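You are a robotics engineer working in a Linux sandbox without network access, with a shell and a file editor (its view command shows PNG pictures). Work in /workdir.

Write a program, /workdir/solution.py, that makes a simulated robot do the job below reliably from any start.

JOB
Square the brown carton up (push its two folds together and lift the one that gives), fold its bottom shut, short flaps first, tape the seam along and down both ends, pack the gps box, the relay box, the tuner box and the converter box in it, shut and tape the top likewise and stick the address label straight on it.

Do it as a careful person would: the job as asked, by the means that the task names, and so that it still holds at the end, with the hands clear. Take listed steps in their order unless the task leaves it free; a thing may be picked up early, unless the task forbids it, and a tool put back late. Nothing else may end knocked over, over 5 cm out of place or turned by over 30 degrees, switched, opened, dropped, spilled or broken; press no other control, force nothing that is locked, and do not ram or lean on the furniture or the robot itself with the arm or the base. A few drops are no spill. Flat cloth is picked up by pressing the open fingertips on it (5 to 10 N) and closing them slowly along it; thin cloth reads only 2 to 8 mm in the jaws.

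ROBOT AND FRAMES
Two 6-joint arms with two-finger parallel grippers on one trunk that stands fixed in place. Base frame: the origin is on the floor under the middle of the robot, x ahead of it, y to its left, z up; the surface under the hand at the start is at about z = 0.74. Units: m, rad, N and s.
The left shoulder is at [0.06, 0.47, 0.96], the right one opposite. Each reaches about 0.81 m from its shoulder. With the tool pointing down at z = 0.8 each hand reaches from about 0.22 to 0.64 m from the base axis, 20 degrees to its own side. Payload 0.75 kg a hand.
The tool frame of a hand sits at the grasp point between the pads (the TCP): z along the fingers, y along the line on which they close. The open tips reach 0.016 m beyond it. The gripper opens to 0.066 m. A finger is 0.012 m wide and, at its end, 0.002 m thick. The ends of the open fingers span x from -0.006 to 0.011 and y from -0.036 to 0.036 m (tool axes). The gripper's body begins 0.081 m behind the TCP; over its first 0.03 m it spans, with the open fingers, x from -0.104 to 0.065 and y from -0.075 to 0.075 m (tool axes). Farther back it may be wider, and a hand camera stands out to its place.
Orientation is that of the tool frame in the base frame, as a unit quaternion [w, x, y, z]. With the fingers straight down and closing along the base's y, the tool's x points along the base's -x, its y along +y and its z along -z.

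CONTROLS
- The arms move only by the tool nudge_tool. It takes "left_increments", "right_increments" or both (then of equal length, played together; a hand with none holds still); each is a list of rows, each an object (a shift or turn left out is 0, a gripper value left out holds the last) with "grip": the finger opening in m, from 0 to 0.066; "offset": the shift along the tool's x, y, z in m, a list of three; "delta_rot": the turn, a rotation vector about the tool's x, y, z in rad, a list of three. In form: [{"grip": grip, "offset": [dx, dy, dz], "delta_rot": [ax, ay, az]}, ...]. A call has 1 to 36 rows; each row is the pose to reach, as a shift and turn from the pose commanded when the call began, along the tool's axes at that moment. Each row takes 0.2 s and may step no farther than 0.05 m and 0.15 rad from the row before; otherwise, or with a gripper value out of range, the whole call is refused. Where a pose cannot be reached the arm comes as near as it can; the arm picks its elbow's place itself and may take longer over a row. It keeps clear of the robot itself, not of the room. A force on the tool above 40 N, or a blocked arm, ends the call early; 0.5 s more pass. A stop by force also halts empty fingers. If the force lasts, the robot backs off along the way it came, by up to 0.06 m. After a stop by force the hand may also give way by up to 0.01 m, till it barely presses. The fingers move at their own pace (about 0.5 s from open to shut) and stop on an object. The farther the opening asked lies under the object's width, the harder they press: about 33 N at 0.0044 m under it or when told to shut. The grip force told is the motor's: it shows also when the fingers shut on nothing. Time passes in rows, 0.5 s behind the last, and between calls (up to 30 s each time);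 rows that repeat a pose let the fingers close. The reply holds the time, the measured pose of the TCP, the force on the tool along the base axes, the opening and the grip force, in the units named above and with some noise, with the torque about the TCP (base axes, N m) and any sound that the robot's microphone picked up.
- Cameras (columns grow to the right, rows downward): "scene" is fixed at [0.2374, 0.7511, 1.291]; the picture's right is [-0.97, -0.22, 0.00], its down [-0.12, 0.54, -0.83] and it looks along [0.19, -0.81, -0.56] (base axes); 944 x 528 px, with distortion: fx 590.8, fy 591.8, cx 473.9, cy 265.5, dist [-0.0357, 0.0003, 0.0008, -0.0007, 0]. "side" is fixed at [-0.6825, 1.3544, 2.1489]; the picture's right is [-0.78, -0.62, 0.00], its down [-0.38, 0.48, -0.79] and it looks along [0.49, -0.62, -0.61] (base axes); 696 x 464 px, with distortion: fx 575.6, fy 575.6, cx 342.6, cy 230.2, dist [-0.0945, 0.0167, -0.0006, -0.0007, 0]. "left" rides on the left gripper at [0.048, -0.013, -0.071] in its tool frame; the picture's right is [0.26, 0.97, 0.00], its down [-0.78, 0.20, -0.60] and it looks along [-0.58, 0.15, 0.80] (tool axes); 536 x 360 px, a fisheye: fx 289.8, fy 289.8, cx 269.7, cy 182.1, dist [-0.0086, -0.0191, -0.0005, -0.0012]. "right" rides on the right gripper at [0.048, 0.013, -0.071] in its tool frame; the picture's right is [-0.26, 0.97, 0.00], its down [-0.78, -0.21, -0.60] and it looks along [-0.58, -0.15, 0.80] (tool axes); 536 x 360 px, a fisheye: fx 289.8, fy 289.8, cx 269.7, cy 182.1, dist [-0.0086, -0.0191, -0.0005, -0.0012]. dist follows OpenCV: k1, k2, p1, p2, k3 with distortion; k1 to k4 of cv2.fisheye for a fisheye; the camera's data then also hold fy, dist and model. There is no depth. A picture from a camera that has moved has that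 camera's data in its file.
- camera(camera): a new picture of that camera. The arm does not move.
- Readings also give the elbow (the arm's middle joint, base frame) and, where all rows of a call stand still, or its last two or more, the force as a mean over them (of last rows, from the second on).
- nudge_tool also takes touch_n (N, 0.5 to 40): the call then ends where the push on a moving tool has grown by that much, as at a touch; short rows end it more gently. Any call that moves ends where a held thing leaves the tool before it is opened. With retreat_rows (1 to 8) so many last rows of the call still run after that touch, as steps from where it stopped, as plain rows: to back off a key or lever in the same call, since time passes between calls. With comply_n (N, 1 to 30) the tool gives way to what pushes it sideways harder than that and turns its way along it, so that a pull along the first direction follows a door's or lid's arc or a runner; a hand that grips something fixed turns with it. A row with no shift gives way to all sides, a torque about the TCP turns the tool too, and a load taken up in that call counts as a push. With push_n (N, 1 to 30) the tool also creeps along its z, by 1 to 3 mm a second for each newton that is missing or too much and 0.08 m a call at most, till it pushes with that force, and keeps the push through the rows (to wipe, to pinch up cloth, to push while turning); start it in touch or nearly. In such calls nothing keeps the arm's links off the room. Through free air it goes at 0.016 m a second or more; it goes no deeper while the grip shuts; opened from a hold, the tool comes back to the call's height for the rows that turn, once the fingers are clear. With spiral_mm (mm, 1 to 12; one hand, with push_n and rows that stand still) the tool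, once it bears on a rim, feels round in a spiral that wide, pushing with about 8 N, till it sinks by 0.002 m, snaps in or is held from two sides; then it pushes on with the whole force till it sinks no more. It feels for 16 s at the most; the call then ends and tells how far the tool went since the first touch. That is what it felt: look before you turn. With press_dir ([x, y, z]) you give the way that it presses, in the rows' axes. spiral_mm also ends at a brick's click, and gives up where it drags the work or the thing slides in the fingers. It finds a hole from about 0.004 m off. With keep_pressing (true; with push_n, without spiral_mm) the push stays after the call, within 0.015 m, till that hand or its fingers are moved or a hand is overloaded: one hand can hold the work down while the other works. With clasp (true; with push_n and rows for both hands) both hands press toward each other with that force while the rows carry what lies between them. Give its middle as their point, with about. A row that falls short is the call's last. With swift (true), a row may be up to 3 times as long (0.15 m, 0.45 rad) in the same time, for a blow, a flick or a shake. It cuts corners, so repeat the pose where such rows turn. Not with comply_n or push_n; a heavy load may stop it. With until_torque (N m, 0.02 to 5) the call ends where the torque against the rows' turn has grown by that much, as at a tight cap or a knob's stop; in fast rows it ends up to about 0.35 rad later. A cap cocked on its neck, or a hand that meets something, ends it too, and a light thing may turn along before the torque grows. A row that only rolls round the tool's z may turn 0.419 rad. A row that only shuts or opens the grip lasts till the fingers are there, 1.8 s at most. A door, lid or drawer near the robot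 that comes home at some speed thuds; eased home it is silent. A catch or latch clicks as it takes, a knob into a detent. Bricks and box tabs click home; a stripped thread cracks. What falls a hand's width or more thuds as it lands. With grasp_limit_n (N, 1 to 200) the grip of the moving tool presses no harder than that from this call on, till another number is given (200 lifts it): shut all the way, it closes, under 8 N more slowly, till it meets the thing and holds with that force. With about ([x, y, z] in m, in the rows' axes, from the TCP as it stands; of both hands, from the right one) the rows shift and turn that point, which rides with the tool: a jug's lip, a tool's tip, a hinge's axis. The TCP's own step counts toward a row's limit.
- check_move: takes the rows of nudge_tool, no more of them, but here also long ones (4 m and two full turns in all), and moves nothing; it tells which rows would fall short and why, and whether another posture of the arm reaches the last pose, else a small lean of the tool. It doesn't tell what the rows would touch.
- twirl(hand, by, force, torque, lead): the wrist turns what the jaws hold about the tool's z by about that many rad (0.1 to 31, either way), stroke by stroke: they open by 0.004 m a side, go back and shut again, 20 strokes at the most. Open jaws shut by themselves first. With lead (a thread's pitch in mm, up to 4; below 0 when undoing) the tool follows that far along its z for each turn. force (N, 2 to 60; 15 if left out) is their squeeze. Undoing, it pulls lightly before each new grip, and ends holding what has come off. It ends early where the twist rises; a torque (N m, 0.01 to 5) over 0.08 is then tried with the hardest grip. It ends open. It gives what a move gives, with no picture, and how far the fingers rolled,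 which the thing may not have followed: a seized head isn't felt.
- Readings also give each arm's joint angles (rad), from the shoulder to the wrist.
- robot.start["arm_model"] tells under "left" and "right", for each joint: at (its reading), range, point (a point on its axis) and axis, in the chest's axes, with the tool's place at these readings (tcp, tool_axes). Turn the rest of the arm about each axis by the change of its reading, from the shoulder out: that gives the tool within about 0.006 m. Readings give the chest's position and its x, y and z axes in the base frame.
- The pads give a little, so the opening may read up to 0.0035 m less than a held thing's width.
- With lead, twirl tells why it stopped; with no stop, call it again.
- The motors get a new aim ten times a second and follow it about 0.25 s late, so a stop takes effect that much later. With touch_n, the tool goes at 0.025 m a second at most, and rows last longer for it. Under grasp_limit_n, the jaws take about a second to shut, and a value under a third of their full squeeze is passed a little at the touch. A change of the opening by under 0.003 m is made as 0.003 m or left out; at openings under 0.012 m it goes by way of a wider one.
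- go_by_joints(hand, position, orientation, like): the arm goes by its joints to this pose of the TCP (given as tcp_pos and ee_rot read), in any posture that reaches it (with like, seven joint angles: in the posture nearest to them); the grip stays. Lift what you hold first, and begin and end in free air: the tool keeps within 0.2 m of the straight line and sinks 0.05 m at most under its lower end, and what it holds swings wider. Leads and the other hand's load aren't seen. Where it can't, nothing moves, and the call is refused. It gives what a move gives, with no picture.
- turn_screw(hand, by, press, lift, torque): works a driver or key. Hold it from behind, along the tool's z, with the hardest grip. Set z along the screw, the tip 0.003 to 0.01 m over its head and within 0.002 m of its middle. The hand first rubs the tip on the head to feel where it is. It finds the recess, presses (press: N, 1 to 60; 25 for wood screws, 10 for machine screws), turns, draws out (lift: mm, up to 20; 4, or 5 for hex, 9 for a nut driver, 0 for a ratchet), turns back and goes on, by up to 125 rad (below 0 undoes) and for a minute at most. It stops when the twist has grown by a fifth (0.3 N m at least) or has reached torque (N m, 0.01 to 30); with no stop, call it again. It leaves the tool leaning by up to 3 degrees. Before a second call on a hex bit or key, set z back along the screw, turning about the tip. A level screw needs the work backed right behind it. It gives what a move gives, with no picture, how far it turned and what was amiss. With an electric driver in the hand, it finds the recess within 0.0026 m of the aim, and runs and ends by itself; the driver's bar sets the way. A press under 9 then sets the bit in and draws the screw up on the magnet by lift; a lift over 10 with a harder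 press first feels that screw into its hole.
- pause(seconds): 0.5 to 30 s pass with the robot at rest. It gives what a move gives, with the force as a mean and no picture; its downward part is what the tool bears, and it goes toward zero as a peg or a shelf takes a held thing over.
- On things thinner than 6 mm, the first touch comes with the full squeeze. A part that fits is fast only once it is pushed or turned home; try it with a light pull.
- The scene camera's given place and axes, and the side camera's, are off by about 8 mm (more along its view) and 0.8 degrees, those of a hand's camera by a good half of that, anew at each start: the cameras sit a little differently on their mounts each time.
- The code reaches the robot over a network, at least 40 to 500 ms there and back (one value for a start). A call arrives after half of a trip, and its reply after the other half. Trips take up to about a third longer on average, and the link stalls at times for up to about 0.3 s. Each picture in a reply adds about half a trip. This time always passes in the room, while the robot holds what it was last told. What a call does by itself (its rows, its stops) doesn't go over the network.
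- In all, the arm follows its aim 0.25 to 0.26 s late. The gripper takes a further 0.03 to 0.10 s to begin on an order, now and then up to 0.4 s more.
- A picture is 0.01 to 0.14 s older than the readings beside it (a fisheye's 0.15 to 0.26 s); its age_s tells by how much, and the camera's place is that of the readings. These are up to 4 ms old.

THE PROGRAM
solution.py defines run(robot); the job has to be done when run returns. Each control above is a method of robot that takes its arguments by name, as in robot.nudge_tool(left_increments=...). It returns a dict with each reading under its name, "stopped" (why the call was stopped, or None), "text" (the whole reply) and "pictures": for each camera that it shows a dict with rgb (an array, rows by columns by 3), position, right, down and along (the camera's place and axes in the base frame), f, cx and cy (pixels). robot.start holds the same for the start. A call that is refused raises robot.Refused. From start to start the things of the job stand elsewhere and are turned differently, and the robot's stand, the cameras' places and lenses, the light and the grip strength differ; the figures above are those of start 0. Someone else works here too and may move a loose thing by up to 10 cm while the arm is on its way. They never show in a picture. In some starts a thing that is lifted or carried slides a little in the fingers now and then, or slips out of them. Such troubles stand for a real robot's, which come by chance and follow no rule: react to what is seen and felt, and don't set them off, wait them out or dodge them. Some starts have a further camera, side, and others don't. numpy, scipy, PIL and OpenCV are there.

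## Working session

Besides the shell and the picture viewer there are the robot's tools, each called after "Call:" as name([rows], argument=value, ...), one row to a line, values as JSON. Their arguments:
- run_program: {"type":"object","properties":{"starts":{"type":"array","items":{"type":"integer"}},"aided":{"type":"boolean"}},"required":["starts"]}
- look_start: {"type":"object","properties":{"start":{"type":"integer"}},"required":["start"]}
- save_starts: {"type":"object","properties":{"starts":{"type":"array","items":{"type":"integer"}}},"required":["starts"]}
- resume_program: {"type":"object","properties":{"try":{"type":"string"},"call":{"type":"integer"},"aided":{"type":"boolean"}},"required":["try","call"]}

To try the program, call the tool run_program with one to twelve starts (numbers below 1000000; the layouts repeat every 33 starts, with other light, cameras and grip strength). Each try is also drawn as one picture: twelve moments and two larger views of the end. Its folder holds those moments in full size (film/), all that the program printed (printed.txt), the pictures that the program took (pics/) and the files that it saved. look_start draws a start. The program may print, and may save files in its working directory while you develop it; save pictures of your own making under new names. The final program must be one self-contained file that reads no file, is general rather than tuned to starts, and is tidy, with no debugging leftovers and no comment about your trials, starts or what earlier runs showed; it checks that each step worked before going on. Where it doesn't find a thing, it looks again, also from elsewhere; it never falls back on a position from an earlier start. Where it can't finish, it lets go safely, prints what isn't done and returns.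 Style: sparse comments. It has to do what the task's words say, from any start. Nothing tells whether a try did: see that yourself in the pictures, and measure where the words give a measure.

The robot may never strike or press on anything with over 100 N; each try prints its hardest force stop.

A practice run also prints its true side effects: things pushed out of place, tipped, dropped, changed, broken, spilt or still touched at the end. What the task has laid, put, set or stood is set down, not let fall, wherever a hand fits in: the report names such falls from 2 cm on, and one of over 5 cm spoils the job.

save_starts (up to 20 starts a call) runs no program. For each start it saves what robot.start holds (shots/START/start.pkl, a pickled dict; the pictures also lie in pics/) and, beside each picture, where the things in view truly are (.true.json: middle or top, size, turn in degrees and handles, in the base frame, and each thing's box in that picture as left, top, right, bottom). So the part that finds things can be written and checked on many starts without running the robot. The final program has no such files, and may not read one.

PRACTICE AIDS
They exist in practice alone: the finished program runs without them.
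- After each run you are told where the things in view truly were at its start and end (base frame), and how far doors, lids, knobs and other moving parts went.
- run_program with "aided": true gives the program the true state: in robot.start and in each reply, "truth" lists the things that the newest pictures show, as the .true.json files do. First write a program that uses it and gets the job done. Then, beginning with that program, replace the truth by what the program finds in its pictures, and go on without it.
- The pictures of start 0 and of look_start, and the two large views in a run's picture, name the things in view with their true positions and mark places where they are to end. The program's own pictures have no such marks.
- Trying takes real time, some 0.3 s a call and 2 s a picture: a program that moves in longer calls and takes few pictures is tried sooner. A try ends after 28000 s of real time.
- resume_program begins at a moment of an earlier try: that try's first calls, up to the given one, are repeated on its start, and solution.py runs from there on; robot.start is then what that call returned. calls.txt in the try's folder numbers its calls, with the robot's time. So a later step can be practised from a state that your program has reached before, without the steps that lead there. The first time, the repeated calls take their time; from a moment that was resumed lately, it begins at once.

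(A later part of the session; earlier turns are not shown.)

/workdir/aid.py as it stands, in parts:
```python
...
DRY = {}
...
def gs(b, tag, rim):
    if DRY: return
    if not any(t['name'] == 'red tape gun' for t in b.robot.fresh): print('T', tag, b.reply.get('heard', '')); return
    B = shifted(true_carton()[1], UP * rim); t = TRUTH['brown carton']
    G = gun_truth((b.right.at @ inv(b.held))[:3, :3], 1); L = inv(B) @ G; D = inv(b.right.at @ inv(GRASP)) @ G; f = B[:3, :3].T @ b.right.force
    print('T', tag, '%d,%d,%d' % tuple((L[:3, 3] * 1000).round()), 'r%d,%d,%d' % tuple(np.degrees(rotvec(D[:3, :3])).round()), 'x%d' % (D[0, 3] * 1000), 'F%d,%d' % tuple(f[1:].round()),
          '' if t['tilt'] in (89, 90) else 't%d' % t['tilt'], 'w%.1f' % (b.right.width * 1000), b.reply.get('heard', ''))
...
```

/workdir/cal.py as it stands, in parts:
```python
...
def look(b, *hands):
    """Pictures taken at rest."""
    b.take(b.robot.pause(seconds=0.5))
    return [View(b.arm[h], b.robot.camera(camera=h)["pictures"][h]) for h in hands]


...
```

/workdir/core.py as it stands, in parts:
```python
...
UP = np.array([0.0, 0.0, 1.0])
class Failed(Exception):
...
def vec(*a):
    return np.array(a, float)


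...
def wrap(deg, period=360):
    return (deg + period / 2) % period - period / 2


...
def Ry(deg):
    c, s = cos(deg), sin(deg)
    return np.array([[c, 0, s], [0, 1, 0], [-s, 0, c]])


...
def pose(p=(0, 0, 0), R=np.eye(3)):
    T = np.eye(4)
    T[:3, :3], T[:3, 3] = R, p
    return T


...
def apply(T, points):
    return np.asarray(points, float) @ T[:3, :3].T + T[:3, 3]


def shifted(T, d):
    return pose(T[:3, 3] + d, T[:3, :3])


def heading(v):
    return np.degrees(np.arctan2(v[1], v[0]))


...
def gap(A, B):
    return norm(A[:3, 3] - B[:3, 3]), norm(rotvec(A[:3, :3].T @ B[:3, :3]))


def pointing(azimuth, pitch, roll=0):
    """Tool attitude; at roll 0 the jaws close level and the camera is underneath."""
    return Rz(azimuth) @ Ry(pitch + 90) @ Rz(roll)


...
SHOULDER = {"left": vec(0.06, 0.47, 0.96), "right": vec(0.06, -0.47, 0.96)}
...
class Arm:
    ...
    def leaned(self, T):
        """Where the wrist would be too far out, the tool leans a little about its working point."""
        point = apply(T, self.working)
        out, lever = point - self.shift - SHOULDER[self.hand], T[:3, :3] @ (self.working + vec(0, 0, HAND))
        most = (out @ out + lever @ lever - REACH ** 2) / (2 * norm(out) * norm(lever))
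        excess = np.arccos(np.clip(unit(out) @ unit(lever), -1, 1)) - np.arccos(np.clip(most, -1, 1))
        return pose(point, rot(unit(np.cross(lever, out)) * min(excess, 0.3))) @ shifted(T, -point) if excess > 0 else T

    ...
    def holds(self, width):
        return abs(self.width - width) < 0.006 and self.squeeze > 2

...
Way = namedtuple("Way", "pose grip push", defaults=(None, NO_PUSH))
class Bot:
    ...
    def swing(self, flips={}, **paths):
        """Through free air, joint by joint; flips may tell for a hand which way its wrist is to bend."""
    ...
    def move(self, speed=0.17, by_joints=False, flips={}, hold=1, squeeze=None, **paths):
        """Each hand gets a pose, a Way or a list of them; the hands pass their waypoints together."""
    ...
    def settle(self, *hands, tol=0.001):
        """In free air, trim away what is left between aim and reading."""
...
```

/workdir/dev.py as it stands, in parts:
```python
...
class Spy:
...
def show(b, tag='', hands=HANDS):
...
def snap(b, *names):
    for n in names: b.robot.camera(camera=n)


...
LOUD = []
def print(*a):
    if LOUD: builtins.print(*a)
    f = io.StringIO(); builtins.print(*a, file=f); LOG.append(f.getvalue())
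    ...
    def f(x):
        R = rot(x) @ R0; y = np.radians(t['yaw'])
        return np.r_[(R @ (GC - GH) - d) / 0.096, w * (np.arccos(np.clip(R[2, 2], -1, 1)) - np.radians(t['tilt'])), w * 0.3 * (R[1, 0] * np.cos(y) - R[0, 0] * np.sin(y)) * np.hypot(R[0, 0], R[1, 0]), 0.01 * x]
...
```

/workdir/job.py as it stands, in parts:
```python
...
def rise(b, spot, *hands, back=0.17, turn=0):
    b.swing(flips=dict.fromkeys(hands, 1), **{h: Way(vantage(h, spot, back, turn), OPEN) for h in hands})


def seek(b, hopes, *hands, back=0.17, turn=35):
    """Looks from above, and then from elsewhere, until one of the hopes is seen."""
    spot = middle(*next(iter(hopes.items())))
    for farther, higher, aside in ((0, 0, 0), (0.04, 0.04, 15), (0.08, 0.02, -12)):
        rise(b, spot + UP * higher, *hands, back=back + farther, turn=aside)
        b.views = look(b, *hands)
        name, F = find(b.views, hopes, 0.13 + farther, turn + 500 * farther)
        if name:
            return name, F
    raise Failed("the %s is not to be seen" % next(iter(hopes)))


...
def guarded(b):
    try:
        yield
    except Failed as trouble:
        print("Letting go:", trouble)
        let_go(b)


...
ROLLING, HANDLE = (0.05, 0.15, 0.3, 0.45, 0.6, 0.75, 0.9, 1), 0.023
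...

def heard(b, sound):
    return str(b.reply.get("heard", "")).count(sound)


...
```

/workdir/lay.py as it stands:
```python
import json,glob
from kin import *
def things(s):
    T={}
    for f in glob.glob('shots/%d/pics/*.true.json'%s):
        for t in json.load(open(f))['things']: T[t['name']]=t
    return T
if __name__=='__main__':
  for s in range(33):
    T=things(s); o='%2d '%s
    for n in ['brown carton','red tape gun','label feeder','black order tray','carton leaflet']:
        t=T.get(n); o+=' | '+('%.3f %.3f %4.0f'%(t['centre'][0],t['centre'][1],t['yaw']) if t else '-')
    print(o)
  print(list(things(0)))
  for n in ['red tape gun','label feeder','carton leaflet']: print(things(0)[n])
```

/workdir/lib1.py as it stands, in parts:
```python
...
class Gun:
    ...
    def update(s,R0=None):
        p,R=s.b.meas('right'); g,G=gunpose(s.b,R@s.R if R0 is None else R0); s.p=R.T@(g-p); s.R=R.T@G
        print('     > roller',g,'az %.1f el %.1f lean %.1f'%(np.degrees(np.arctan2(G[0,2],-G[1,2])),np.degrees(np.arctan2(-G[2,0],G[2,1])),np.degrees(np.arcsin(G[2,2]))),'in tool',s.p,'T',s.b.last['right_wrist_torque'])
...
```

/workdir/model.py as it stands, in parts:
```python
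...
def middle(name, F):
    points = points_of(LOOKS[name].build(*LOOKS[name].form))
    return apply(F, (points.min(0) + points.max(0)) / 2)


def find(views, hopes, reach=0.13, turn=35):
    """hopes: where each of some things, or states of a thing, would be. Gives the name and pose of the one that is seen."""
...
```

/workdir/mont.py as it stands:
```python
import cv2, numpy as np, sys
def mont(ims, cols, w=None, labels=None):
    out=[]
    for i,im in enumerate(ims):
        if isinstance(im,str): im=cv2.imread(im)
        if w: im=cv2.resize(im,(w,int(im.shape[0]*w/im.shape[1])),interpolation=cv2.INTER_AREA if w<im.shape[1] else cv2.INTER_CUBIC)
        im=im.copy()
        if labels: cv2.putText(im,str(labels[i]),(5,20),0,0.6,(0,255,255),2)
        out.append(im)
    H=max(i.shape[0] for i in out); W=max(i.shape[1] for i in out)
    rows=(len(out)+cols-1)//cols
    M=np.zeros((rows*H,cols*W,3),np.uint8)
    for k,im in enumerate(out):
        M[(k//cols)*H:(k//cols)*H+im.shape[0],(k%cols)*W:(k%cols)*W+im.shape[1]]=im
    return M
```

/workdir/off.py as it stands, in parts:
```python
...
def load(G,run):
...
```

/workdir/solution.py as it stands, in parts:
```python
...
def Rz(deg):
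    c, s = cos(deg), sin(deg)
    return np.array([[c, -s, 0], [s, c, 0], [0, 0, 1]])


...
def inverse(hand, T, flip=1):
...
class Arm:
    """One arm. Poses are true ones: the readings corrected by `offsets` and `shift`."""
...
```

```bash
cd /workdir; cat fit.py; cat see.py | sed -n 1,52p; sed -n 1,111p dev.py | cut -c1-200 | grep -v "^$" | head -110
```

```text
# ----------------------------------------------------------- fitting shapes

# Brightness and two colour ratios; card differs from wood mostly in red against green.
MIX = np.float32([[0.3, 3.5, 0], [0.6, -3.5, 1], [0.1, 0, -1]])
# Where each colour lies in log(red / green) and log(green / blue), and how widely.
HUES = {"red": (1.05, 0.13, 0.25, 0.2), "orange": (0.5, 0.85, 0.17, 0.22), "green": (-0.8, 0.55, 0.3, 0.2),
        "blue": (-0.6, -0.55, 0.3, 0.2), "white": (0.03, 0.05, 0.1, 0.12), "brown": (0.24, 0.38, 0.15, 0.15),
        "black": (0, 0, 0.3, 0.3)}
LIGHT = {"white": (0.65, 9), "black": (0, 0.35)}

# edges: pairs of points; faces: parallelograms that hide what is behind them; spots: points for each colour.
Shape = namedtuple("Shape", "edges faces spots", defaults=((), {}))
Fit = namedtuple("Fit", "pose form score support")


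def blurred(image, sigma):
    return cv2.GaussianBlur(image, (0, 0), sigma)


def levelled(view):
    rgb = view.rgb.astype(np.float32)
    return rgb / np.percentile(rgb[view.free > 0].max(1), 90)


def paint(view, name):
    """Per pixel, how near that colour it is."""
    rgb, hue, (dim, bright) = blurred(levelled(view), 0.7), np.float32(HUES[name]), LIGHT.get(name, (0.12, 9))
    apart, light = (((-np.diff(np.log(rgb + 0.03)) - hue[:2]) / hue[2:]) ** 2).sum(2), rgb.max(2)
    return np.exp(-0.15 * apart ** 2) * (light > dim) * (light < bright) * view.free


def lines(view):
    """Per pixel, how clearly an edge or a crease runs there, as a vector at twice its angle."""
    mixed = np.log(blurred(levelled(view), 1.1) + 0.06) @ MIX
    x, y, xx, xy, yy = (cv2.Sobel(mixed, -1, *order, scale=1 / (8 if sum(order) == 1 else 3.2))
                        for order in ((1, 0), (0, 1), (2, 0), (1, 1), (0, 2)))
    line = np.dstack([(y * y - x * x + yy * yy - xx * xx).sum(2), -2 * (x * y + xy * (xx + yy)).sum(2)])
    energy = (x * x + y * y + xx * xx + 2 * xy * xy + yy * yy).sum(2)
    line = blurred(line, 0.8) / (blurred(energy, 2.5) + 2 * np.median(energy[view.free > 0]))[..., None]
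    return (line - blurred(line, 7)) * view.free[..., None]


def unhidden(points, faces, eye):
    if not len(faces):
        return np.ones(len(points), bool)
    corner, u, v = faces[:, 0], faces[:, 1] - faces[:, 0], faces[:, 3] - faces[:, 0]
    axes = np.linalg.inv(np.stack([u, v, unit(np.cross(u, v))], 2))
    p, e = np.einsum("fij,nfj->nfi", axes, points[:, None] - corner), np.einsum("fij,fj->fi", axes, eye - corner)
    hit = p + (e - p) * (p[..., 2:] / (p[..., 2:] - e[:, 2:] + 1e-12))
    return ~((p[..., 2] * np.sign(e[:, 2]) < -0.002) & (np.abs(hit[..., :2] - 0.5) < 0.5).all(2)).any(1)


def points_of(shape):
    return np.vstack([shape.edges.reshape(-1, 3), *shape.spots.values()])


def sample(image, pixels):
    return cv2.remap(np.asarray(image, np.float32), np.ascontiguousarray(pixels, np.float32), None, cv2.INTER_LINEAR)


class Match:
    """Rates small changes of a shape's pose and form by how well the pictures bear them out."""

    def __init__(self, clues, build, F, form, blur):
        self.F, self.form, shape = F, np.array(form, float), build(*form)
        points, ends = points_of(shape), 2 * len(shape.edges)
        self.middle = points.mean(0)
        self.points = np.float32(points - self.middle)
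        modes = [points_of(build(*(self.form + d))) - points for d in 1e-4 * np.eye(len(form))]
        self.modes = np.float32(modes).reshape(len(form), *points.shape) * 1e4
        self.lever = np.sqrt([1, 1, 1, *((np.cross(np.eye(3)[:, None], self.points) ** 2).sum(2).mean(1)),
                              *(self.modes ** 2).sum(2).max(1)])
        kinds = np.repeat(np.arange(len(shape.spots) + 1), [ends, *map(len, shape.spots.values())])
        self.views, self.kinds = [], len(shape.spots) + 1
        for view, maps in clues:
            camera = inv(view.frame) @ F
            seen = unhidden(points, np.array(shape.faces), inv(camera)[:3, 3])
            seen[:ends] = np.repeat(seen[:ends].reshape(-1, 2).all(1), 2)
            maps = [blurred(image, blur) for image in maps]
            maps[0] *= max(1, blur / 2)
            self.views.append((view, np.float32(camera @ pose(self.middle)), seen, kinds[seen], maps))

    def changed(self, x):
        return self.F @ pose(self.middle + x[:3], rot(x[3:6])) @ pose(-self.middle), self.form + x[6:]

    def rate(self, X):
        """For the edges and each colour, and each row of changes: the score, and how much of it is in view."""
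        (score, most), X = np.zeros((2, self.kinds, len(X))), np.float32(X)
        turns = np.float32(Rotation.from_rotvec(X[:, 3:6]).as_matrix()).transpose(0, 2, 1)
        for view, camera, seen, kinds, maps in self.views:
            points = (self.points[seen] + np.tensordot(X[:, 6:], self.modes[:, seen], 1)) @ turns + X[:, None, :3]
            pixels = view.pixels(points @ camera[:3, :3].T + camera[:3, 3])
            for kind in set(kinds):
                at = pixels[:, kinds == kind]
                if kind:
                    weight, found = 10, sample(maps[kind], at)
                else:
                    at, (u, v) = (at[:, 1::2] + at[:, ::2]) / 2, (at[:, 1::2] - at[:, ::2]).transpose(2, 0, 1)
                    weight, line = np.hypot(u, v) + 1e-6, sample(maps[0], at)
                    found = (line[..., 0] * (u * u - v * v) + line[..., 1] * 2 * u * v) / weight ** 2
                score[kind] += (weight * found).sum(1)
                most[kind] += (weight * sample(view.free, at)).sum(1)
        return score, most

    def merit(self, X):
        score, most = self.rate(X)
        return score.sum(0) - 0.05 * most[0] - 0.5 * most[1:].sum(0)


def fit(views, build, F, reach, form=()):
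    """Seeks the shape build(*form) within `reach` (shift, turn in rad, form) of F, from coarse to fine."""
    random, reach, shape = np.random.default_rng(0), np.array(reach, float), build(*form)
    views = sorted(views, key=lambda view: -sample(view.free, view.project(apply(F, points_of(shape)))[None]).sum())[:8]
    clues = [(view, [lines(view), *(paint(view, name) for name in shape.spots)]) for view in views]
    match = Match(clues, build, F, form, 7)
    cells = (reach * match.lever / 0.01)[[0, 1, 5]].clip(1)
    X = random.uniform(-1, 1, (50 + 4 * int(cells.prod()), len(reach))) * reach
    X[:, [2, 3, 4, *range(6, len(reach))]] *= 0.3
    X = X[np.argsort(-np.concatenate([match.merit(X[k:k + 1000]) for k in range(0, len(X), 1000)]))][:400]
    centre = np.zeros(len(reach))
    X = np.vstack([centre, X[(norm((X[:, None] - X) * match.lever, axis=2) + np.tri(len(X))).min(0) > 0.012]])
    for blur, step, keep in ((4, 0.006, 32), (2, 0.003, 10), (1, 0.002, 4), (1, 0.0015, 1), (0.3, 0.0008, 1)):
        X = X[:keep]
        if keep == 1:
            (F, form), centre, X = match.changed(X[0]), centre - X[0], 0 * X
        match = Match(clues, build, F, form, blur)
        for shrink in (1, 1, 0.7, 0.5, 0.3):
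            moves = random.normal(size=(len(X), 30 + 150 // len(X), len(reach))) * np.minimum(step / match.lever, reach / 2)
            moves[:, 0] = 0
            tried = X[:, None] + shrink * moves * random.uniform(size=moves.shape)
            rating = match.merit(np.vstack(tried)).reshape(len(X), -1) - 3 * (((tried - centre) / (reach + 1e-9)) ** 2).sum(2)
            X = tried[np.arange(len(X)), rating.argmax(1)][np.argsort(-rating.max(1))]
    score, most = match.rate(X)
    return Fit(*match.changed(X[0]), match.merit(X)[0] - 0.1 * most[0, 0], score[:, 0] / (most[:, 0] + 10))


# ------------------------------------------------------------------ vision

FINGER = np.array([(x, y, z) for z, xs, ys in ((0.018, (-0.007, 0.012), (-0.001, 0.004)),
                                               (-0.045, (-0.024, 0.019), (0.001, 0.026)),
                                               (-0.067, (-0.03, 0.02), (0.001, 0.05))) for x in xs for y in ys])


class View:
    """A picture of a hand's fisheye camera, placed by the calibrated arm in the frame `base`."""
    base = np.eye(4)

    def __init__(self, arm, picture):
        self.arm, self.read, self.width, self.rgb = arm, arm.read, arm.width, np.asarray(picture["rgb"])
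        self.f, self.c = vec(picture["f"], picture["fy"]), vec(picture["cx"], picture["cy"])
        self.bend = [*picture["dist"][::-1], 1]
        if arm.mount is None:
            axes = Rotation.from_matrix(np.column_stack([picture[k] for k in ("right", "down", "along")]))
            arm.mount = inv(forward(arm.hand, arm.read)) @ pose(picture["position"], axes.as_matrix())
        self.free = self.unblocked()

    @property
    def frame(self):
        return inv(self.base) @ self.arm.true_pose(self.read) @ self.arm.mount

    def pixels(self, local):
        r = np.hypot(local[..., 0], local[..., 1]) + 1e-9
        angle = np.minimum(np.arctan2(r, local[..., 2]), 1.3)
        return local[..., :2] * (angle * np.polyval(np.array(self.bend, r.dtype), angle ** 2) / r)[..., None] * self.f + self.c

    def project(self, points):
        return self.pixels(apply(inv(self.frame), points))

    def rays(self, pixels):
        """Directions in the camera's axes."""
        u = (pixels - self.c) / self.f
        r = angle = norm(u, axis=-1) + 1e-9
        for _ in range(6):
            angle = r / np.polyval(self.bend, angle ** 2)
        return np.concatenate([u * (np.sin(angle) / r)[..., None], np.cos(angle)[..., None]], -1)

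    def unblocked(self):
        """Where neither the fingers nor the lens's rim are in the way."""
        mask = np.zeros(self.rgb.shape[:2], np.uint8)
        cv2.circle(mask, self.c.astype(int).tolist(), 282, 1, -1)
        for s in (1, -1):
            corners = apply(inv(self.arm.mount), (FINGER + vec(0, self.width / 2, 0)) * vec(1, s, 1))
            for part in (corners[:8], corners[4:]):
                cloud = np.linspace(part[:, None], part[None], 6).reshape(-1, 3)
                cv2.fillConvexPoly(mask, cv2.convexHull(self.pixels(cloud).astype(np.int32)), 0)
        return cv2.erode(mask, np.ones((7, 7)), borderValue=0)
# ------------------------------------------------------------ development only
import pickle, glob, traceback
np.set_printoptions(precision=4, suppress=True, linewidth=200)
CAL34 = {'left': (vec(1.5, 1.2, -2.2, 15., -17.3, 32.) / 1000, vec(0, 0.0005, 0.0016)),
         'right': (vec(-1.8, -2.4, -1.8, -12.8, 7.9, 40.7) / 1000, vec(0, 0.002, -0.0016))}
TRUTH = {}
STATES = []
PICS = []
SHOWN = {}
import io
class Pk(pickle.Pickler):
    def persistent_id(s, o): return o.__name__ if isinstance(o, type) and globals().get(o.__name__) is o and o.__module__ == __name__ else None
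class Upk(pickle.Unpickler):
    def persistent_load(s, n): return globals()[n]
def dumps(o):
    f = io.BytesIO(); Pk(f, 2).dump(o); return f.getvalue()
def loads(d): return Upk(io.BytesIO(d)).load()
class Spy:
    def __init__(s, robot):
        s.r, s.start, s.Refused, s.n, s.t = robot, robot.start, robot.Refused, 0, 0
        s.note(robot.start)
    def note(s, r):
        for t in r.get('truth', []):
            o = TRUTH.get(t['name'])
            if o and 'shirt' not in t['name'] and 'towel' not in t['name'] and 'cloth' not in t['name'] and 'centre' in t and 'moves' not in t and 'left_tcp_pos' in r and norm(vec(*t['centre']) - o['c
                d = min(norm(vec(*r[h + '_tcp_pos']) - t['centre']) for h in HANDS)
                if abs(t['centre'][2] - o['centre'][2]) < 0.002 and t['centre'][2] < 0.82 and (d > 0.2 or t['name'] != 'brown carton') and not (t['name'].endswith('box') and t['centre'][1] < 0.1): pri
            TRUTH[t['name']] = t
        s.fresh = r.get('truth', [])
        s.t = r.get('t', s.t)
        if 'left_tcp_pos' in r: s.last = {k: v for k, v in r.items() if k.startswith(HANDS)}
    def __getattr__(s, k):
        def call(**kw):
            r = getattr(s.r, k)(**kw); s.n += 1; s.note(r)
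            if k == 'camera': PICS.append((s.n, kw['camera'], r['pictures'][kw['camera']], s.last, dict(TRUTH), [t['name'] for t in s.fresh]))
            if r.get('stopped'): print('STOP', s.n, k, r['stopped'], [f.name for f in traceback.extract_stack()][-6:-1])
            extra = {k: v for k, v in r.items() if (k not in s.start or k == 'heard') and 'allow a turn' not in k and 'mean' not in k and 'so far' not in k}
            if extra and k == 'nudge_tool' and set(extra) != {'heard'} or 'thud' in str(extra): print('EXTRA', *(v or k for k, v in extra.items()))
            return r
        return call
def short(name):
    return ''.join('k' if w == 'back' else w[0] for w in name.split()[2:])
def show(b, tag='', hands=HANDS):
    o = '%s [%d t%.0f]' % (tag, b.robot.n, b.robot.t)
    for h in hands:
        a = b.arm[h]; o += ' %s%d,%d,%d F%d,%d,%d' % (h[0], *(a.lag * 1000).round(), *a.force.round())
        if np.abs(a.aim - a.read).max() > 0.15: o += ' dq%s' % (a.aim - a.read).round(2)
    T = sorted(b.robot.fresh, key=lambda t: t['name'])
    w = {short(t['name']): '%s=%.0f' % (short(t['name']), t['now']) for t in T if 'now' in t and short(t['name']) not in ('kw', 'rw')}
    w.update({'c': '%d,%d,%d y%d t%d' % (*np.round(np.array(t['centre']) * 1000), t['yaw'], t['tilt']) for t in T if t['name'] == 'brown carton'})
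    print(o, '|', *[v for k, v in w.items() if SHOWN.get(k, k + '=0') != v.replace('-0', '0')]); SHOWN.update({k: v.replace('-0', '0') for k, v in w.items()})
    r = b.robot; b.robot = None; rep = b.reply; b.reply = None; pb = b.put_back; b.put_back = None
    STATES.append((r.n, tag, dumps({k: v for k, v in b.__dict__.items() if k != 'views'}), dict(TRUTH))); b.robot, b.reply, b.put_back = r, rep, pb
def snap(b, *names):
    for n in names: b.robot.camera(camera=n)
def fresh(robot, cls=None):
    b = (cls or Bot)(Spy(robot))
    for h in HANDS: b.arm[h].offsets, b.arm[h].shift = CAL34[h]
    return b
def resumed(robot, run, n, cls=None):
    S = pickle.load(open(sorted(glob.glob('/workdir/runs/%s*/states.pkl' % run))[0], 'rb'))
    STATES.extend(e for e in S if e[0] <= n); e = STATES[-1]; assert e[0] == n, [x[0] for x in S]
    b = object.__new__(cls or Bot); b.__dict__.update(loads(e[2])); TRUTH.update(e[3])
    b.robot = Spy(robot); b.robot.n = n; b.take(b.robot.start) if 'left_tcp_pos' in robot.start else 0; b.reply = robot.start; b.put_back = None
    for a in b.arm.values(): a.push = getattr(a, 'push', NO_PUSH); a.flip = getattr(a, 'flip', 1); a.burden = getattr(a, 'burden', None); a.grip = getattr(a, 'grip', 0 if a.width < 0.03 else OPEN); a.
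    return b
import builtins
LOG = []
LOUD = []
def print(*a):
    if LOUD: builtins.print(*a)
    f = io.StringIO(); builtins.print(*a, file=f); LOG.append(f.getvalue())
def safe(f):
    def run(robot):
        try: f(robot)
        except Exception:
            t = traceback.format_exc().splitlines(); print([l.split()[-3] + l.split()[-1] for l in t if 'solution.py' in l], t[-1])
            if not LOUD: builtins.print(''.join(LOG[-3:]))
        finally: pickle.dump(STATES, open('states.pkl', 'wb')); open('finds.pkl', 'wb').write(dumps(FINDS)); open('log.txt', 'w').write(''.join(LOG))
    return run
def carton_truth():
    t = TRUTH['brown carton']; c = t['centre']
    return pose((c[0], c[1], 0.74), Rz(t['yaw'] + 90))
def upright_truth():
    t = TRUTH['brown carton']; R = Rz(t['yaw'] + 90); lw = TRUTH['brown carton left wall']
    if t['tilt'] < 45 or t['centre'][2] < 0.78: return pose((0.42, -0.06, 0.9165), Rz(22))
    c = t['centre'] + R @ vec(0.0768, -0.075 * cos(lw['now']), 0)
    k = TRUTH['brown carton back wall']['centre']
    return pose((c[0], c[1], t['centre'][2] + 0.0505), R)
```

```bash
cd /workdir; python3 -c "
from mont import *
import glob,pickle
fs=[]
for r in ('141_start52','144_start76'):
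    g=sorted(glob.glob('runs/%s/pics/*_right.png'%r)); fs+=[g[k] for k in (-4,-3,-2)]
print(fs)
cv2.imwrite('/tmp/m.png',mont(fs,3,536,[f[5:] for f in fs]))
"; cat > /tmp/t.py <<'E'
import pickle,sys,glob
for r in ('138_start38','141_start52','144_start76'):
    S=pickle.load(open('/workdir/runs/%s/states.pkl'%r,'rb'))
    T=S[-1][3]; T0=S[0][3]
    print(r,[ (e[0],e[1][:14]) for e in S if 165<e[0]<240])
    print(T['red tape gun'])
    for k,t in T0.items():
        if 'carton' not in k and 'box' not in k: print('  ',k,t.get('centre'),t.get('size'),t.get('yaw'))
E
python3 /tmp/t.py | cut -c1-600
```

```text
['runs/141_start52/pics/524_right.png', 'runs/141_start52/pics/527_right.png', 'runs/141_start52/pics/530_right.png', 'runs/144_start76/pics/616_right.png', 'runs/144_start76/pics/619_right.png', 'runs/144_start76/pics/622_right.png']
138_start38 []
{'name': 'red tape gun', 'centre': [0.532, -0.416, 1.002], 'size': [0.307, 0.125, 0.058], 'yaw': 39.0, 'tilt': 92, 'foot_top_z': [0.847, 1.156], 'handles': [[0.517, -0.406, 1.095]]}
   address label [0.342, -0.478, 0.815] [0.076, 0.114, 0.0] -90.0
   black order tray [0.428, 0.371, 0.747] [0.2, 0.27, 0.014] -86.0
   red tape gun [0.438, -0.328, 0.769] [0.307, 0.125, 0.058] 0.0
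   label feeder [0.368, -0.478, 0.777] [0.12, 0.118, 0.075] -90.0
   folded teal t-shirt [0.602, -0.506, 0.75] [0.215, 0.244, 0.021] -91.0
141_start52 [(194, 'seen taped bot'), (198, '== make_bottom'), (206, 'seen taped bot'), (211, 'clasped'), (212, 'turned'), (219, 'seen lying car'), (225, 'pinched 2.5 2.'), (226, 'carried'), (227, 'foot'), (228, 'rolled'), (235, 'seen open cart'), (235, '== turn_over')]
{'name': 'red tape gun', 'centre': [0.542, -0.183, 1.118], 'size': [0.307, 0.125, 0.058], 'yaw': 59.0, 'tilt': 94, 'foot_top_z': [0.962, 1.274], 'handles': [[0.526, -0.177, 1.212]]}
   address label [0.371, -0.496, 0.815] [0.076, 0.114, 0.0] -83.0
   black order tray [0.473, 0.339, 0.747] [0.2, 0.27, 0.014] -178.0
   red tape gun [0.512, -0.311, 0.769] [0.307, 0.125, 0.058] 4.0
   label feeder [0.396, -0.493, 0.777] [0.12, 0.118, 0.075] -83.0
   folded teal t-shirt [0.651, -0.506, 0.75] [0.215, 0.244, 0.021] -91.0
144_start76 [(192, 'lying'), (199, 'seen taped bot'), (208, 'seen shut bott'), (219, 'gripped 23.2 1'), (232, 'seen taped bot')]
{'name': 'red tape gun', 'centre': [0.69, -0.218, 0.769], 'size': [0.307, 0.125, 0.058], 'yaw': -76.0, 'tilt': 0, 'foot_top_z': [0.74, 0.798], 'handles': [[0.651, -0.132, 0.769]]}
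   address label [0.373, -0.498, 0.815] [0.076, 0.114, 0.0] -95.0
   black order tray [0.427, 0.328, 0.747] [0.2, 0.27, 0.014] -167.0
   red tape gun [0.481, -0.298, 0.769] [0.307, 0.125, 0.058] -2.0
   label feeder [0.399, -0.5, 0.777] [0.12, 0.118, 0.075] -95.0
   folded teal t-shirt [0.652, -0.506, 0.75] [0.215, 0.244, 0.021] -91.0
```

View /tmp/m.png

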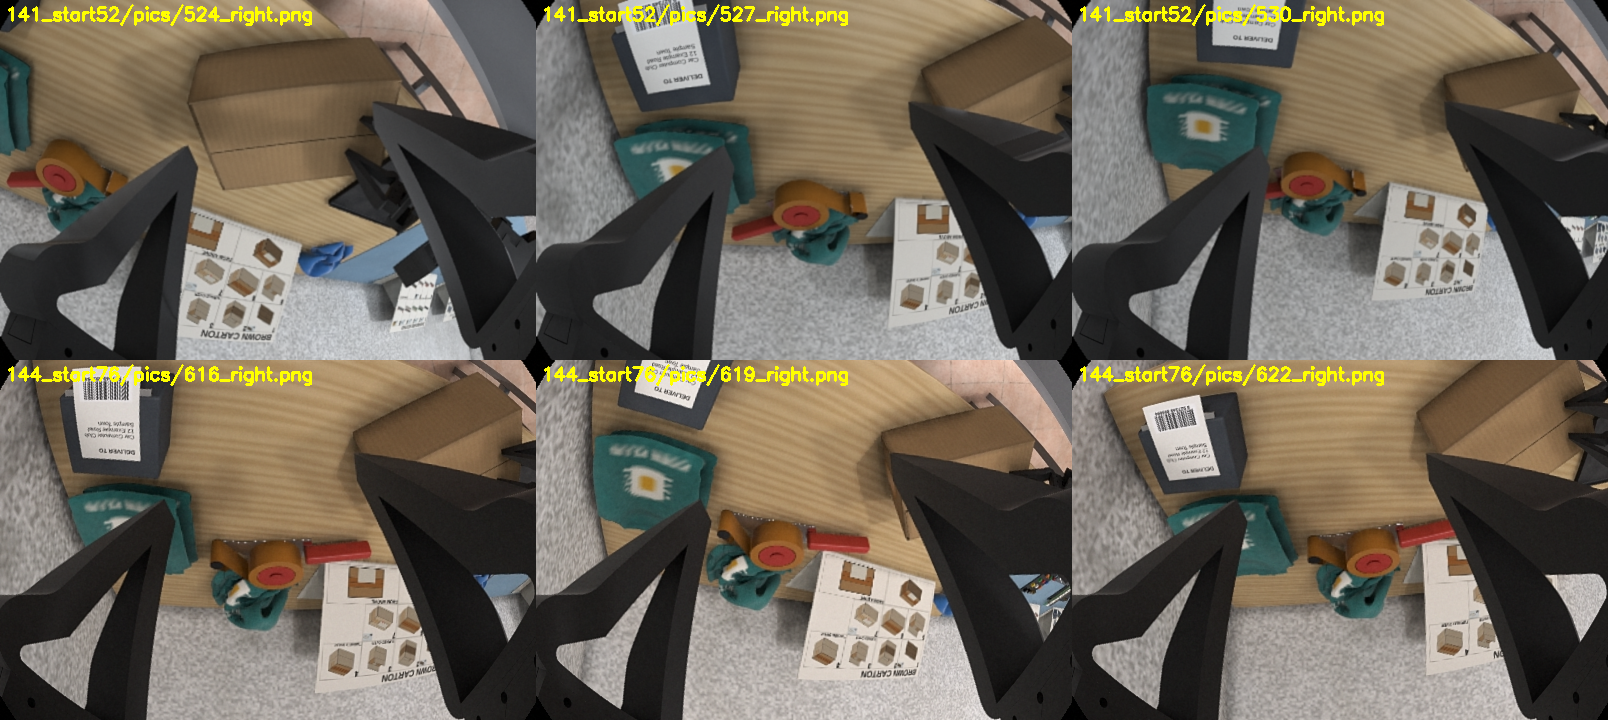

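```bash
cd /workdir; sed -n 1,94p core.py | grep -n "def \|^[A-Z]" ; sed -n '/^def look/,/^def /p' cal.py see.py job.py | head -30; python3 - <<'E'
s=open('job.py').read()
def rep(a,b):
    global s
    assert s.count(a)==1,(a,s.count(a)); s=s.replace(a,b)
rep('''def seek(b, hopes, *hands, back=0.17, turn=35):''','''def seek(b, hopes, *hands, back=0.17, turn=35, reach=0.13):''')
rep('''find(b.views, hopes, 0.13 + farther, turn''','''find(b.views, hopes, reach + farther, turn''')
rep('''def heard(b, sound):''','''def dangle_home(b, F, side):
    """Lifted by the end of its handle, the gun swings down between the pads, and can be laid down on its proper side."""
    right, end = b.right, vec(-0.24, 0.033, 0.006)
    spot = apply(F, end * vec(1, side, 1))
    way = heading(spot - SHOULDER["right"])
    azimuth = way + np.clip(wrap(heading(F[:3, 0] * side) - way, 360), -160, 160)
    grasp = right.leaned(pose(spot, pointing(azimuth, 90)))
    hung = apply(b.gun, (-0.09, 0.05, 0.28))

    def lowered(dip):
        return b.gun @ pose((0.0125, 0, -0.029), Ry(dip)) @ pose(end + vec(-0.0125, 0, 0.029), Ry(-dip) @ pointing(0, 85 - dip / 2))

    b.swing(flips={"right": 1}, right=Way(grasp @ pose((0, 0, -0.09)), 0.05))
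    b.settle("right")
    b.move(speed=0.08, right=grasp)
    b.move(hold=5, squeeze=200, right=Way(grasp, 0)); show(b, 'end %.1f' % (right.width * 1000), ['right']); gs(b, 'end', 0)
    if not right.holds(HANDLE + 0.004) and not DRY:
        raise Failed("the fingers missed the tape gun")
    b.move(speed=0.08, right=[shifted(grasp, UP * 0.05), pose(hung, pointing(azimuth, 90))]); gs(b, 'hung', 0); snap(b, 'scene')
    b.swing(right=pose(hung, b.gun[:3, :3] @ pointing(0, 85)))
    b.move(speed=0.1, right=shifted(lowered(75), UP * 0.03)); gs(b, 'ahead', 0); snap(b, 'scene')
    b.move(speed=0.08, right=[lowered(dip) for dip in range(75, -1, -15)]); gs(b, 'laid', 0)
    b.move(hold=3, right=Way(right.goal, 0.05))
    b.move(right=right.goal @ pose((0, 0, -0.1))); snap(b, 'scene')


def recover_gun(b):
    """Sees that the gun lies in its place, and brings it back there from wherever it has fallen."""
    for _ in range(3):
        side, F = seek(b, dict.fromkeys(SIDES, b.gun), "right", turn=180, reach=0.24)
        if SIDES[side] > 0 and gap(F, b.gun)[1] < 0.25 and norm(middle(side, F) - middle(side, b.gun)) < 0.035:
            return
        with guarded(b):
            dangle_home(b, seek(b, {side: F}, "right")[1], SIDES[side])


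SIDES = {"tape gun": 1}


def heard(b, sound):''')
open('job.py','w').write(s)
E
grep -n "def wrap" -A3 core.py; grep -n "def heading" -A3 core.py
cat > x.py <<'E'
def exp(b):
    LOUD.append(1)
    show(b, 'x')
    side, F = seek(b, dict.fromkeys(SIDES, b.gun), "right", turn=180, reach=0.24)
    F = seek(b, {side: F}, "right")[1]
    print(F[:3, 3], heading(F[:3, 0]), b.gun[:3, 3], heading(b.gun[:3, 0]))
    dangle_home(b, F, 1)
    F = seek(b, dict.fromkeys(SIDES, b.gun), "right", turn=180, reach=0.24)[1]
    print(F[:3, 3], heading(F[:3, 0])); show(b, 'back')
    home = b.gun
    dangle_home(b, F @ pose((0, 0.066, 0)), -1)
    rise(b, middle("tape gun", b.gun), "right"); look(b, "right"); show(b, 'flipped')
    rise(b, middle("tape gun", b.gun) + UP * 0.04, "right", back=0.25, turn=15); look(b, "right"); show(b, 'flipped')
E
X=x.py ./go 144_start76 232 'exp(b)'; python3 dry.py 144_start76:232 -v 2>&1 | tail -22 | cut -c1-200
```

```text
12:HANDS = ("left", "right")
13:UP = np.array([0.0, 0.0, 1.0])
26:def vec(*a):
30:def unit(v):
34:def wrap(deg, period=360):
38:def cos(deg):
42:def sin(deg):
46:def rot(v):
50:def rotvec(R):
54:def Rx(deg):
59:def Ry(deg):
64:def Rz(deg):
69:def pose(p=(0, 0, 0), R=np.eye(3)):
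75:def inv(T):
79:def apply(T, points):
83:def shifted(T, d):
87:def heading(v):
91:def blend(A, B, t):
def look(b, *hands):
    """Pictures taken at rest."""
    b.take(b.robot.pause(seconds=0.5))
    return [View(b.arm[h], b.robot.camera(camera=h)["pictures"][h]) for h in hands]


def survey(b):
34:def wrap(deg, period=360):
35-    return (deg + period / 2) % period - period / 2
36-
37-
87:def heading(v):
88-    return np.degrees(np.arctan2(v[1], v[0]))
89-
90-
144_start76:232 t69 r M11.7@41 q5 2.76@41 ymin -0.54@0 gun 
   x [232 t0] l0,1,-1 F0,0,0 r-2,5,-2 F0,0,0 | kbf=90 ktf=2 fbf=90 ftf=1 lbf=90 lw=92 rbf=91 333,-122,866 y-48 t90 
   [ 0.614  -0.3418  0.7691] -1.9026912555084303 [ 0.614  -0.3418  0.7691] -1.9026912555084303 
   end 0.0 [242 t11] r5,2,3 F0,0,0 | 
   [ 0.614  -0.3418  0.7691] -1.9026912555084303 
   back [254 t32] l0,1,-1 F0,0,0 r4,3,1 F0,0,0 | 
   end 0.0 [257 t42] r5,2,3 F0,0,0 | 
   flipped [269 t68] l0,1,-1 F0,0,0 r4,3,1 F0,0,0 | 
   flipped [272 t70] l0,1,-1 F0,0,0 r0,1,-1 F0,0,0 | 
```

Call:
resume_program(try="144_start76", call=232, aided=true)

```text
start 76: the program ran to its end; ended at 494 s after 9 calls; force stops 0; side effects: none; picture: runs/145_start76/film.png
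truly, at the start (base frame, m): brown carton middle [0.401, 0.036, 0.742], turned -80.0 degrees; gps box middle [0.456, 0.405, 0.76], turned -167.0 degrees; brown carton inside top [0.357, 0.028, 0.818], turned -80.0 degrees; relay box middle [0.37, 0.376, 0.757], turned -167.0 degrees; tuner box middle [0.486, 0.285, 0.756], turned -167.0 degrees; converter box middle [0.397, 0.258, 0.762], turned -167.0 degrees; address label middle [0.373, -0.498, 0.815], turned -95.0 degrees; brown carton back bottom flap middle [0.341, -0.127, 0.751], turned to 0.0 degrees (shut 90.0, open 0.0); brown carton front bottom flap middle [0.314, 0.02, 0.742], turned to 0.0 degrees (shut 90.0, open 0.0); brown carton back wall middle [0.428, -0.111, 0.751], turned to 178.0 degrees (shut 90.0, open 0.0); black order tray middle [0.427, 0.328, 0.747], turned -167.0 degrees; brown carton left bottom flap middle [0.311, 0.055, 0.748], turned to 0.0 degrees (shut 90.0, open 0.0); brown carton left wall middle [0.395, 0.071, 0.748], turned to 2.0 degrees (shut 90.0, open 0.0); brown carton back top flap middle [0.516, -0.095, 0.751], turned to 0.0 degrees (shut 90.0, open 0.0); brown carton left top flap middle [0.478, 0.086, 0.748], turned to 0.0 degrees (shut 90.0, open 0.0); brown carton front top flap middle [0.488, 0.052, 0.742], turned to 0.0 degrees (shut 90.0, open 0.0)
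truly, at the end (base frame, m): brown carton middle [0.333, -0.122, 0.866], turned -48.0 degrees; gps box middle [0.456, 0.405, 0.76], turned -167.0 degrees; brown carton inside top [0.39, -0.07, 0.911], turned -48.0 degrees; relay box middle [0.37, 0.376, 0.757], turned -167.0 degrees; tuner box middle [0.486, 0.285, 0.756], turned -167.0 degrees; converter box middle [0.397, 0.258, 0.762], turned -167.0 degrees; address label middle [0.373, -0.498, 0.815], turned -95.0 degrees; brown carton right wall middle [0.463, -0.151, 0.866], turned to 92.4 degrees (shut 90.0, open 0.0); red tape gun middle [0.69, -0.218, 0.769], turned -76.0 degrees; brown carton right top flap middle [0.463, -0.151, 0.782], turned to -0.0 degrees (shut 90.0, open 0.0); brown carton left bottom flap middle [0.34, -0.012, 0.913], turned to 90.2 degrees (shut 90.0, open 0.0); brown carton left wall middle [0.313, 0.015, 0.866], turned to 92.4 degrees (shut 90.0, open 0.0); brown carton back wall middle [0.443, -0.014, 0.866], turned to 87.6 degrees (shut 90.0, open 0.0); brown carton back bottom flap middle [0.415, -0.04, 0.917], turned to 90.3 degrees (shut 90.0, open 0.0); brown carton back top flap middle [0.442, -0.015, 0.778], turned to 2.0 degrees (shut 90.0, open 0.0); brown carton front bottom flap middle [0.362, -0.096, 0.917], turned to 90.3 degrees (shut 90.0, open 0.0)
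truly, parts that move: brown carton back bottom flap turns from 90 (shut) to 0 (open) degrees: 0 at the start, -0.1 to 90.4 on the way, 90.3 at the end; brown carton front bottom flap turns from 90 (shut) to 0 (open) degrees: 0 at the start, -0.2 to 90.3 on the way, 90.3 at the end; brown carton back wall turns from 90 (shut) to 0 (open) degrees: 178 at the start, 45 to 178 on the way, 87.6 at the end; brown carton left bottom flap turns from 90 (shut) to 0 (open) degrees: 0 at the start, -0.9 to 148.7 on the way, 90.2 at the end; brown carton left wall turns from 90 (shut) to 0 (open) degrees: 2 at the start, 2 to 135 on the way, 92.4 at the end; brown carton back top flap turns from 90 (shut) to 0 (open) degrees: 0 at the start, 0 to 3.4 on the way, 2 at the end; brown carton left top flap turns from 90 (shut) to 0 (open) degrees: 0 at the start, 0 to 0 on the way, 0 at the end; brown carton front top flap turns from 90 (shut) to 0 (open) degrees: 0 at the start, -0.3 to 5.5 on the way, 0.6 at the end
x [232 t478] l0,1,-1 F-2,4,-2 r-2,4,-2 F3,2,0 | kbf=90 fbf=90 ftf=1 lbf=90 lw=92 rbf=91 333,-122,866 y-48 t90
   find tape gun: ok (339 .63 .93 .64) err -12,3,0 1.5
   find tape gun: ok (500 .84 .88 .81) err -12,8,1 1.5
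[ 0.681  -0.3534  0.7695] -74.36391573148039 [ 0.614  -0.3418  0.7691] -1.9026912555084303
['465,run', '1922,run', '1912,exp', '1512,dangle_home', '318,move', '340,leg', '195,follow', '190,need'] <run_path>.Failed: the right hand cannot reach [ 0.639 -0.119  0.792]
```

```bash
cd /workdir; sed -n '60,80p' dry.py | cut -c1-260; cat > /tmp/k.py <<'E'
G={'__name__':'sol'}; exec(compile(open('/workdir/solution.py').read(),'solution.py','exec'),G); globals().update({k:v for k,v in G.items() if k[:2]!='__'})
import builtins; print=builtins.print
r=Arm('right')
F=pose((0.681,-0.3534,0.7695),Rz(-74.4)); spot=apply(F,(-0.24,0.033,0.006)); print(spot, norm((spot-SHOULDER['right'])[:2]))
for az in (-74.4,105.6):
    g=r.leaned(pose(spot,pointing(az,90)))
    for up in (0.09,0.05,0.02,0):
        T=r.leaned(g@pose((0,0,-up))); print(az,up,inverse('right',T,1),np.degrees(np.arccos(-T[2,2])).round())
E
python3 /tmp/k.py
```

```text
    L=out.getvalue().splitlines()
    o=arg+' t%d'%f.t
    for h in HANDS:
        M=np.array([l[1:] for l in f.log if l[0]==h])
        if len(M): o+=' %s M%.1f@%d q5 %.2f@%d'%(h[0],M[:,1].max(),M[M[:,1].argmax(),0],M[:,4].max(),M[M[:,4].argmax(),0])+(' ymin %.2f@%d'%(M[:,5].min(),M[M[:,5].argmin(),0]) if h=='right' else '')
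    M=np.array([l[1:] for l in f.log if l[0]=='right']); o+=' gun '+' '.join('%.1f'%M[(M[:,0]>a)&(M[:,0]<=e),1].max() for a,e in zip(GT[::2],GT[1::2])); GT.clear(); print(o)
    for i,l in enumerate(L):
        if '-v' in sys.argv or l.startswith(('DRY',"['")): print('  ',l[:170], '' if '-v' in sys.argv else '<- '+next((m[:24] for m in L[i::-1] if ' t' in m and m[0] not in " D['"),''))
if os.environ.get('Q'):
    h,a,e=os.environ['Q'].split(); seen=None
    for l in f.full:
        if l[0]==h and float(a)<=l[1]<=float(e) and (seen is None or np.abs(l[2]-seen).max()>0.3): print('%.0f'%l[1],l[2].round(2)); seen=l[2]
if os.environ.get('P'):
    for l in f.full[:int(os.environ['P'])]: T=forward(l[0],l[2]); print(l[0][0],l[2].round(2),T[:3,3].round(3),apply(T,(-.11,0,-.085)).round(3))
[ 0.6482 -0.1134  0.7755] 0.6879083534482109
-74.4 0.09 [ 0.545   1.0863  0.4742 -0.      1.2598  1.8435] 18.0
-74.4 0.05 [ 0.545   1.1546  0.4742 -0.      1.1568  1.8435] 20.0
-74.4 0.02 [ 0.545   1.2071  0.4742 -0.      1.069   1.8435] 22.0
-74.4 0 [ 0.545   1.243   0.4742 -0.      1.0046  1.8435] 24.0
105.6 0.09 [ 0.545   1.0863  0.4742  0.      1.2598 -1.2981] 18.0
105.6 0.05 [ 0.545   1.1546  0.4742  0.      1.1568 -1.2981] 20.0
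105.6 0.02 [ 0.545   1.2071  0.4742  0.      1.069  -1.2981] 22.0
105.6 0 [ 0.545   1.243   0.4742  0.      1.0046 -1.2981] 24.0
```

```bash
cd /workdir; python3 - <<'E'
s=open('job.py').read()
def rep(a,b):
    global s
    assert s.count(a)==1,(a,s.count(a)); s=s.replace(a,b)
rep('''    way = heading(spot - SHOULDER["right"])
    azimuth = way + np.clip(wrap(heading(F[:3, 0] * side) - way, 360), -160, 160)
    grasp = right.leaned(pose(spot, pointing(azimuth, 90)))
    hung = apply(b.gun, (-0.09, 0.05, 0.28))
''','''    way = (spot - SHOULDER["right"])[:2]
    roll = np.clip(wrap(heading(way) - heading(F[:3, 0] * side)), -160, 160)
    grasp = pose(spot, pointing(heading(way), np.interp(norm(way), (0.585, 0.685, 0.74), (90, 60, 38)), roll))
    hung = apply(b.gun, (-0.09, 0.05, 0.28))
''')
rep("pose(hung, pointing(azimuth, 90))","pose(hung, pointing(heading(way), 90, roll))")
open('job.py','w').write(s)
E
X=x.py ./go 144_start76 232 'exp(b)'; python3 dry.py 144_start76:232 2>&1 | tail -22 | cut -c1-200
```

```text
144_start76:232 t69 r M11.7@41 q5 2.76@41 ymin -0.54@0 gun 
```

Call:
resume_program(try="144_start76", call=232, aided=true)

```text
start 76: the program ran to its end; ended at 565 s after 43 calls; force stops 0; side effects: none; picture: runs/146_start76/film.png
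truly, at the start (base frame, m): brown carton middle [0.401, 0.036, 0.742], turned -80.0 degrees; gps box middle [0.456, 0.405, 0.76], turned -167.0 degrees; brown carton inside top [0.357, 0.028, 0.818], turned -80.0 degrees; relay box middle [0.37, 0.376, 0.757], turned -167.0 degrees; tuner box middle [0.486, 0.285, 0.756], turned -167.0 degrees; converter box middle [0.397, 0.258, 0.762], turned -167.0 degrees; address label middle [0.373, -0.498, 0.815], turned -95.0 degrees; brown carton back bottom flap middle [0.341, -0.127, 0.751], turned to 0.0 degrees (shut 90.0, open 0.0); brown carton front bottom flap middle [0.314, 0.02, 0.742], turned to 0.0 degrees (shut 90.0, open 0.0); brown carton back wall middle [0.428, -0.111, 0.751], turned to 178.0 degrees (shut 90.0, open 0.0); black order tray middle [0.427, 0.328, 0.747], turned -167.0 degrees; brown carton left bottom flap middle [0.311, 0.055, 0.748], turned to 0.0 degrees (shut 90.0, open 0.0); brown carton left wall middle [0.395, 0.071, 0.748], turned to 2.0 degrees (shut 90.0, open 0.0); brown carton back top flap middle [0.516, -0.095, 0.751], turned to 0.0 degrees (shut 90.0, open 0.0); brown carton left top flap middle [0.478, 0.086, 0.748], turned to 0.0 degrees (shut 90.0, open 0.0); brown carton front top flap middle [0.488, 0.052, 0.742], turned to 0.0 degrees (shut 90.0, open 0.0)
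truly, at the end (base frame, m): brown carton middle [0.333, -0.122, 0.866], turned -48.0 degrees; gps box middle [0.456, 0.405, 0.76], turned -167.0 degrees; brown carton inside top [0.39, -0.07, 0.911], turned -48.0 degrees; relay box middle [0.37, 0.376, 0.757], turned -167.0 degrees; tuner box middle [0.486, 0.285, 0.756], turned -167.0 degrees; converter box middle [0.397, 0.258, 0.762], turned -167.0 degrees; address label middle [0.373, -0.498, 0.815], turned -95.0 degrees; brown carton left bottom flap middle [0.34, -0.012, 0.913], turned to 90.2 degrees (shut 90.0, open 0.0); brown carton left wall middle [0.313, 0.015, 0.866], turned to 92.4 degrees (shut 90.0, open 0.0); brown carton back bottom flap middle [0.415, -0.04, 0.917], turned to 90.3 degrees (shut 90.0, open 0.0); brown carton front bottom flap middle [0.362, -0.096, 0.917], turned to 90.3 degrees (shut 90.0, open 0.0); brown carton back wall middle [0.443, -0.014, 0.866], turned to 87.6 degrees (shut 90.0, open 0.0); brown carton left top flap middle [0.313, 0.015, 0.782], turned to 0.0 degrees (shut 90.0, open 0.0); brown carton right bottom flap middle [0.436, -0.124, 0.913], turned to 90.6 degrees (shut 90.0, open 0.0); label feeder middle [0.399, -0.5, 0.777], turned -95.0 degrees; brown carton back top flap middle [0.442, -0.015, 0.778], turned to 2.0 degrees (shut 90.0, open 0.0)
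truly, parts that move: brown carton back bottom flap turns from 90 (shut) to 0 (open) degrees: 0 at the start, 0 to 90.3 on the way, 90.3 at the end; brown carton front bottom flap turns from 90 (shut) to 0 (open) degrees: 0 at the start, 0 to 90.3 on the way, 90.3 at the end; brown carton back wall turns from 90 (shut) to 0 (open) degrees: 178 at the start, 87.6 to 178 on the way, 87.6 at the end; brown carton left bottom flap turns from 90 (shut) to 0 (open) degrees: 0 at the start, 0 to 90.2 on the way, 90.2 at the end; brown carton left wall turns from 90 (shut) to 0 (open) degrees: 2 at the start, 2 to 92.4 on the way, 92.4 at the end; brown carton back top flap turns from 90 (shut) to 0 (open) degrees: 0 at the start, 0 to 2 on the way, 2 at the end; brown carton left top flap turns from 90 (shut) to 0 (open) degrees: 0 at the start, 0 to 0 on the way, 0 at the end; brown carton front top flap turns from 90 (shut) to 0 (open) degrees: 0 at the start, 0 to 0.6 on the way, 0.6 at the end
x [232 t478] l0,1,-1 F-1,4,-1 r-2,4,-2 F2,2,0 | kbf=90 fbf=90 ftf=1 lbf=90 lw=92 rbf=91 333,-122,866 y-48 t90
   find tape gun: ok (333 .64 .92 .61) err -12,3,0 1.3
   find tape gun: ok (501 .84 .88 .83) err -12,10,0 1.5 FAR
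[ 0.6822 -0.3526  0.7693] -74.33306381722169 [ 0.614  -0.3418  0.7691] -1.9026912555084303
end 24.5 [243 t498] r0,-3,-1 F-5,-3,4 | ktf=2
T end 2,-397,78 r29,-68,157 x-416 F1,4  w24.5 
T hung -130,-361,80 r76,51,-125 x-315 F-2,-5  w21.7 
T ahead 71,-431,57 r108,34,-91 x-144 F-2,-4  w21.7 
T laid -28,-366,45 r0,-1,178 x-420 F1,7  w21.7 
   find tape gun: ok (608 .89 .96 .67) err 5,11,0 0.9
[ 0.6164 -0.3452  0.7694] -2.1157775384281785
back [255 t522] l-1,2,1 F0,1,0 r3,1,2 F1,2,1 |
end 21.7 [260 t536] r2,0,0 F1,1,6 |
T end -27,-364,29 r0,0,-1 x54 F0,6  w21.7 
T hung -37,-336,64 r-3,74,2 x-117 F3,-6  w21.7 
T ahead 60,-362,35 r-1,70,1 x-89 F-2,-4  w21.7 
T laid 12,-318,33 r3,176,-2 x-416 F0,4  w21.7 
flipped [272 t562] l-2,2,1 F0,0,0 r4,4,3 F3,2,1 |
flipped [275 t565] l-2,2,1 F0,1,0 r3,1,1 F-1,0,-2 |
```

```bash
cd /workdir; python3 -c "
from mont import *
import glob,pickle
g=sorted(glob.glob('runs/146_start76/pics/*.png')); g=[f for f in g if '000_' not in f]; print([f.split('/')[-1] for f in g])
sc=[cv2.imread(f)[60:330,250:650] for f in g if 'scene' in f]
r=[f for f in g if 'right' in f][-2:]
cv2.imwrite('/tmp/m.png',mont(sc[:6],3,400))
cv2.imwrite('/tmp/n.png',mont(r,2,800))
"
```

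```text
['269_right.png', '272_right.png', '275_right.png', '283_scene.png', '286_scene.png', '290_scene.png', '293_right.png', '300_scene.png', '303_scene.png', '307_scene.png', '310_right.png', '313_right.png']
```

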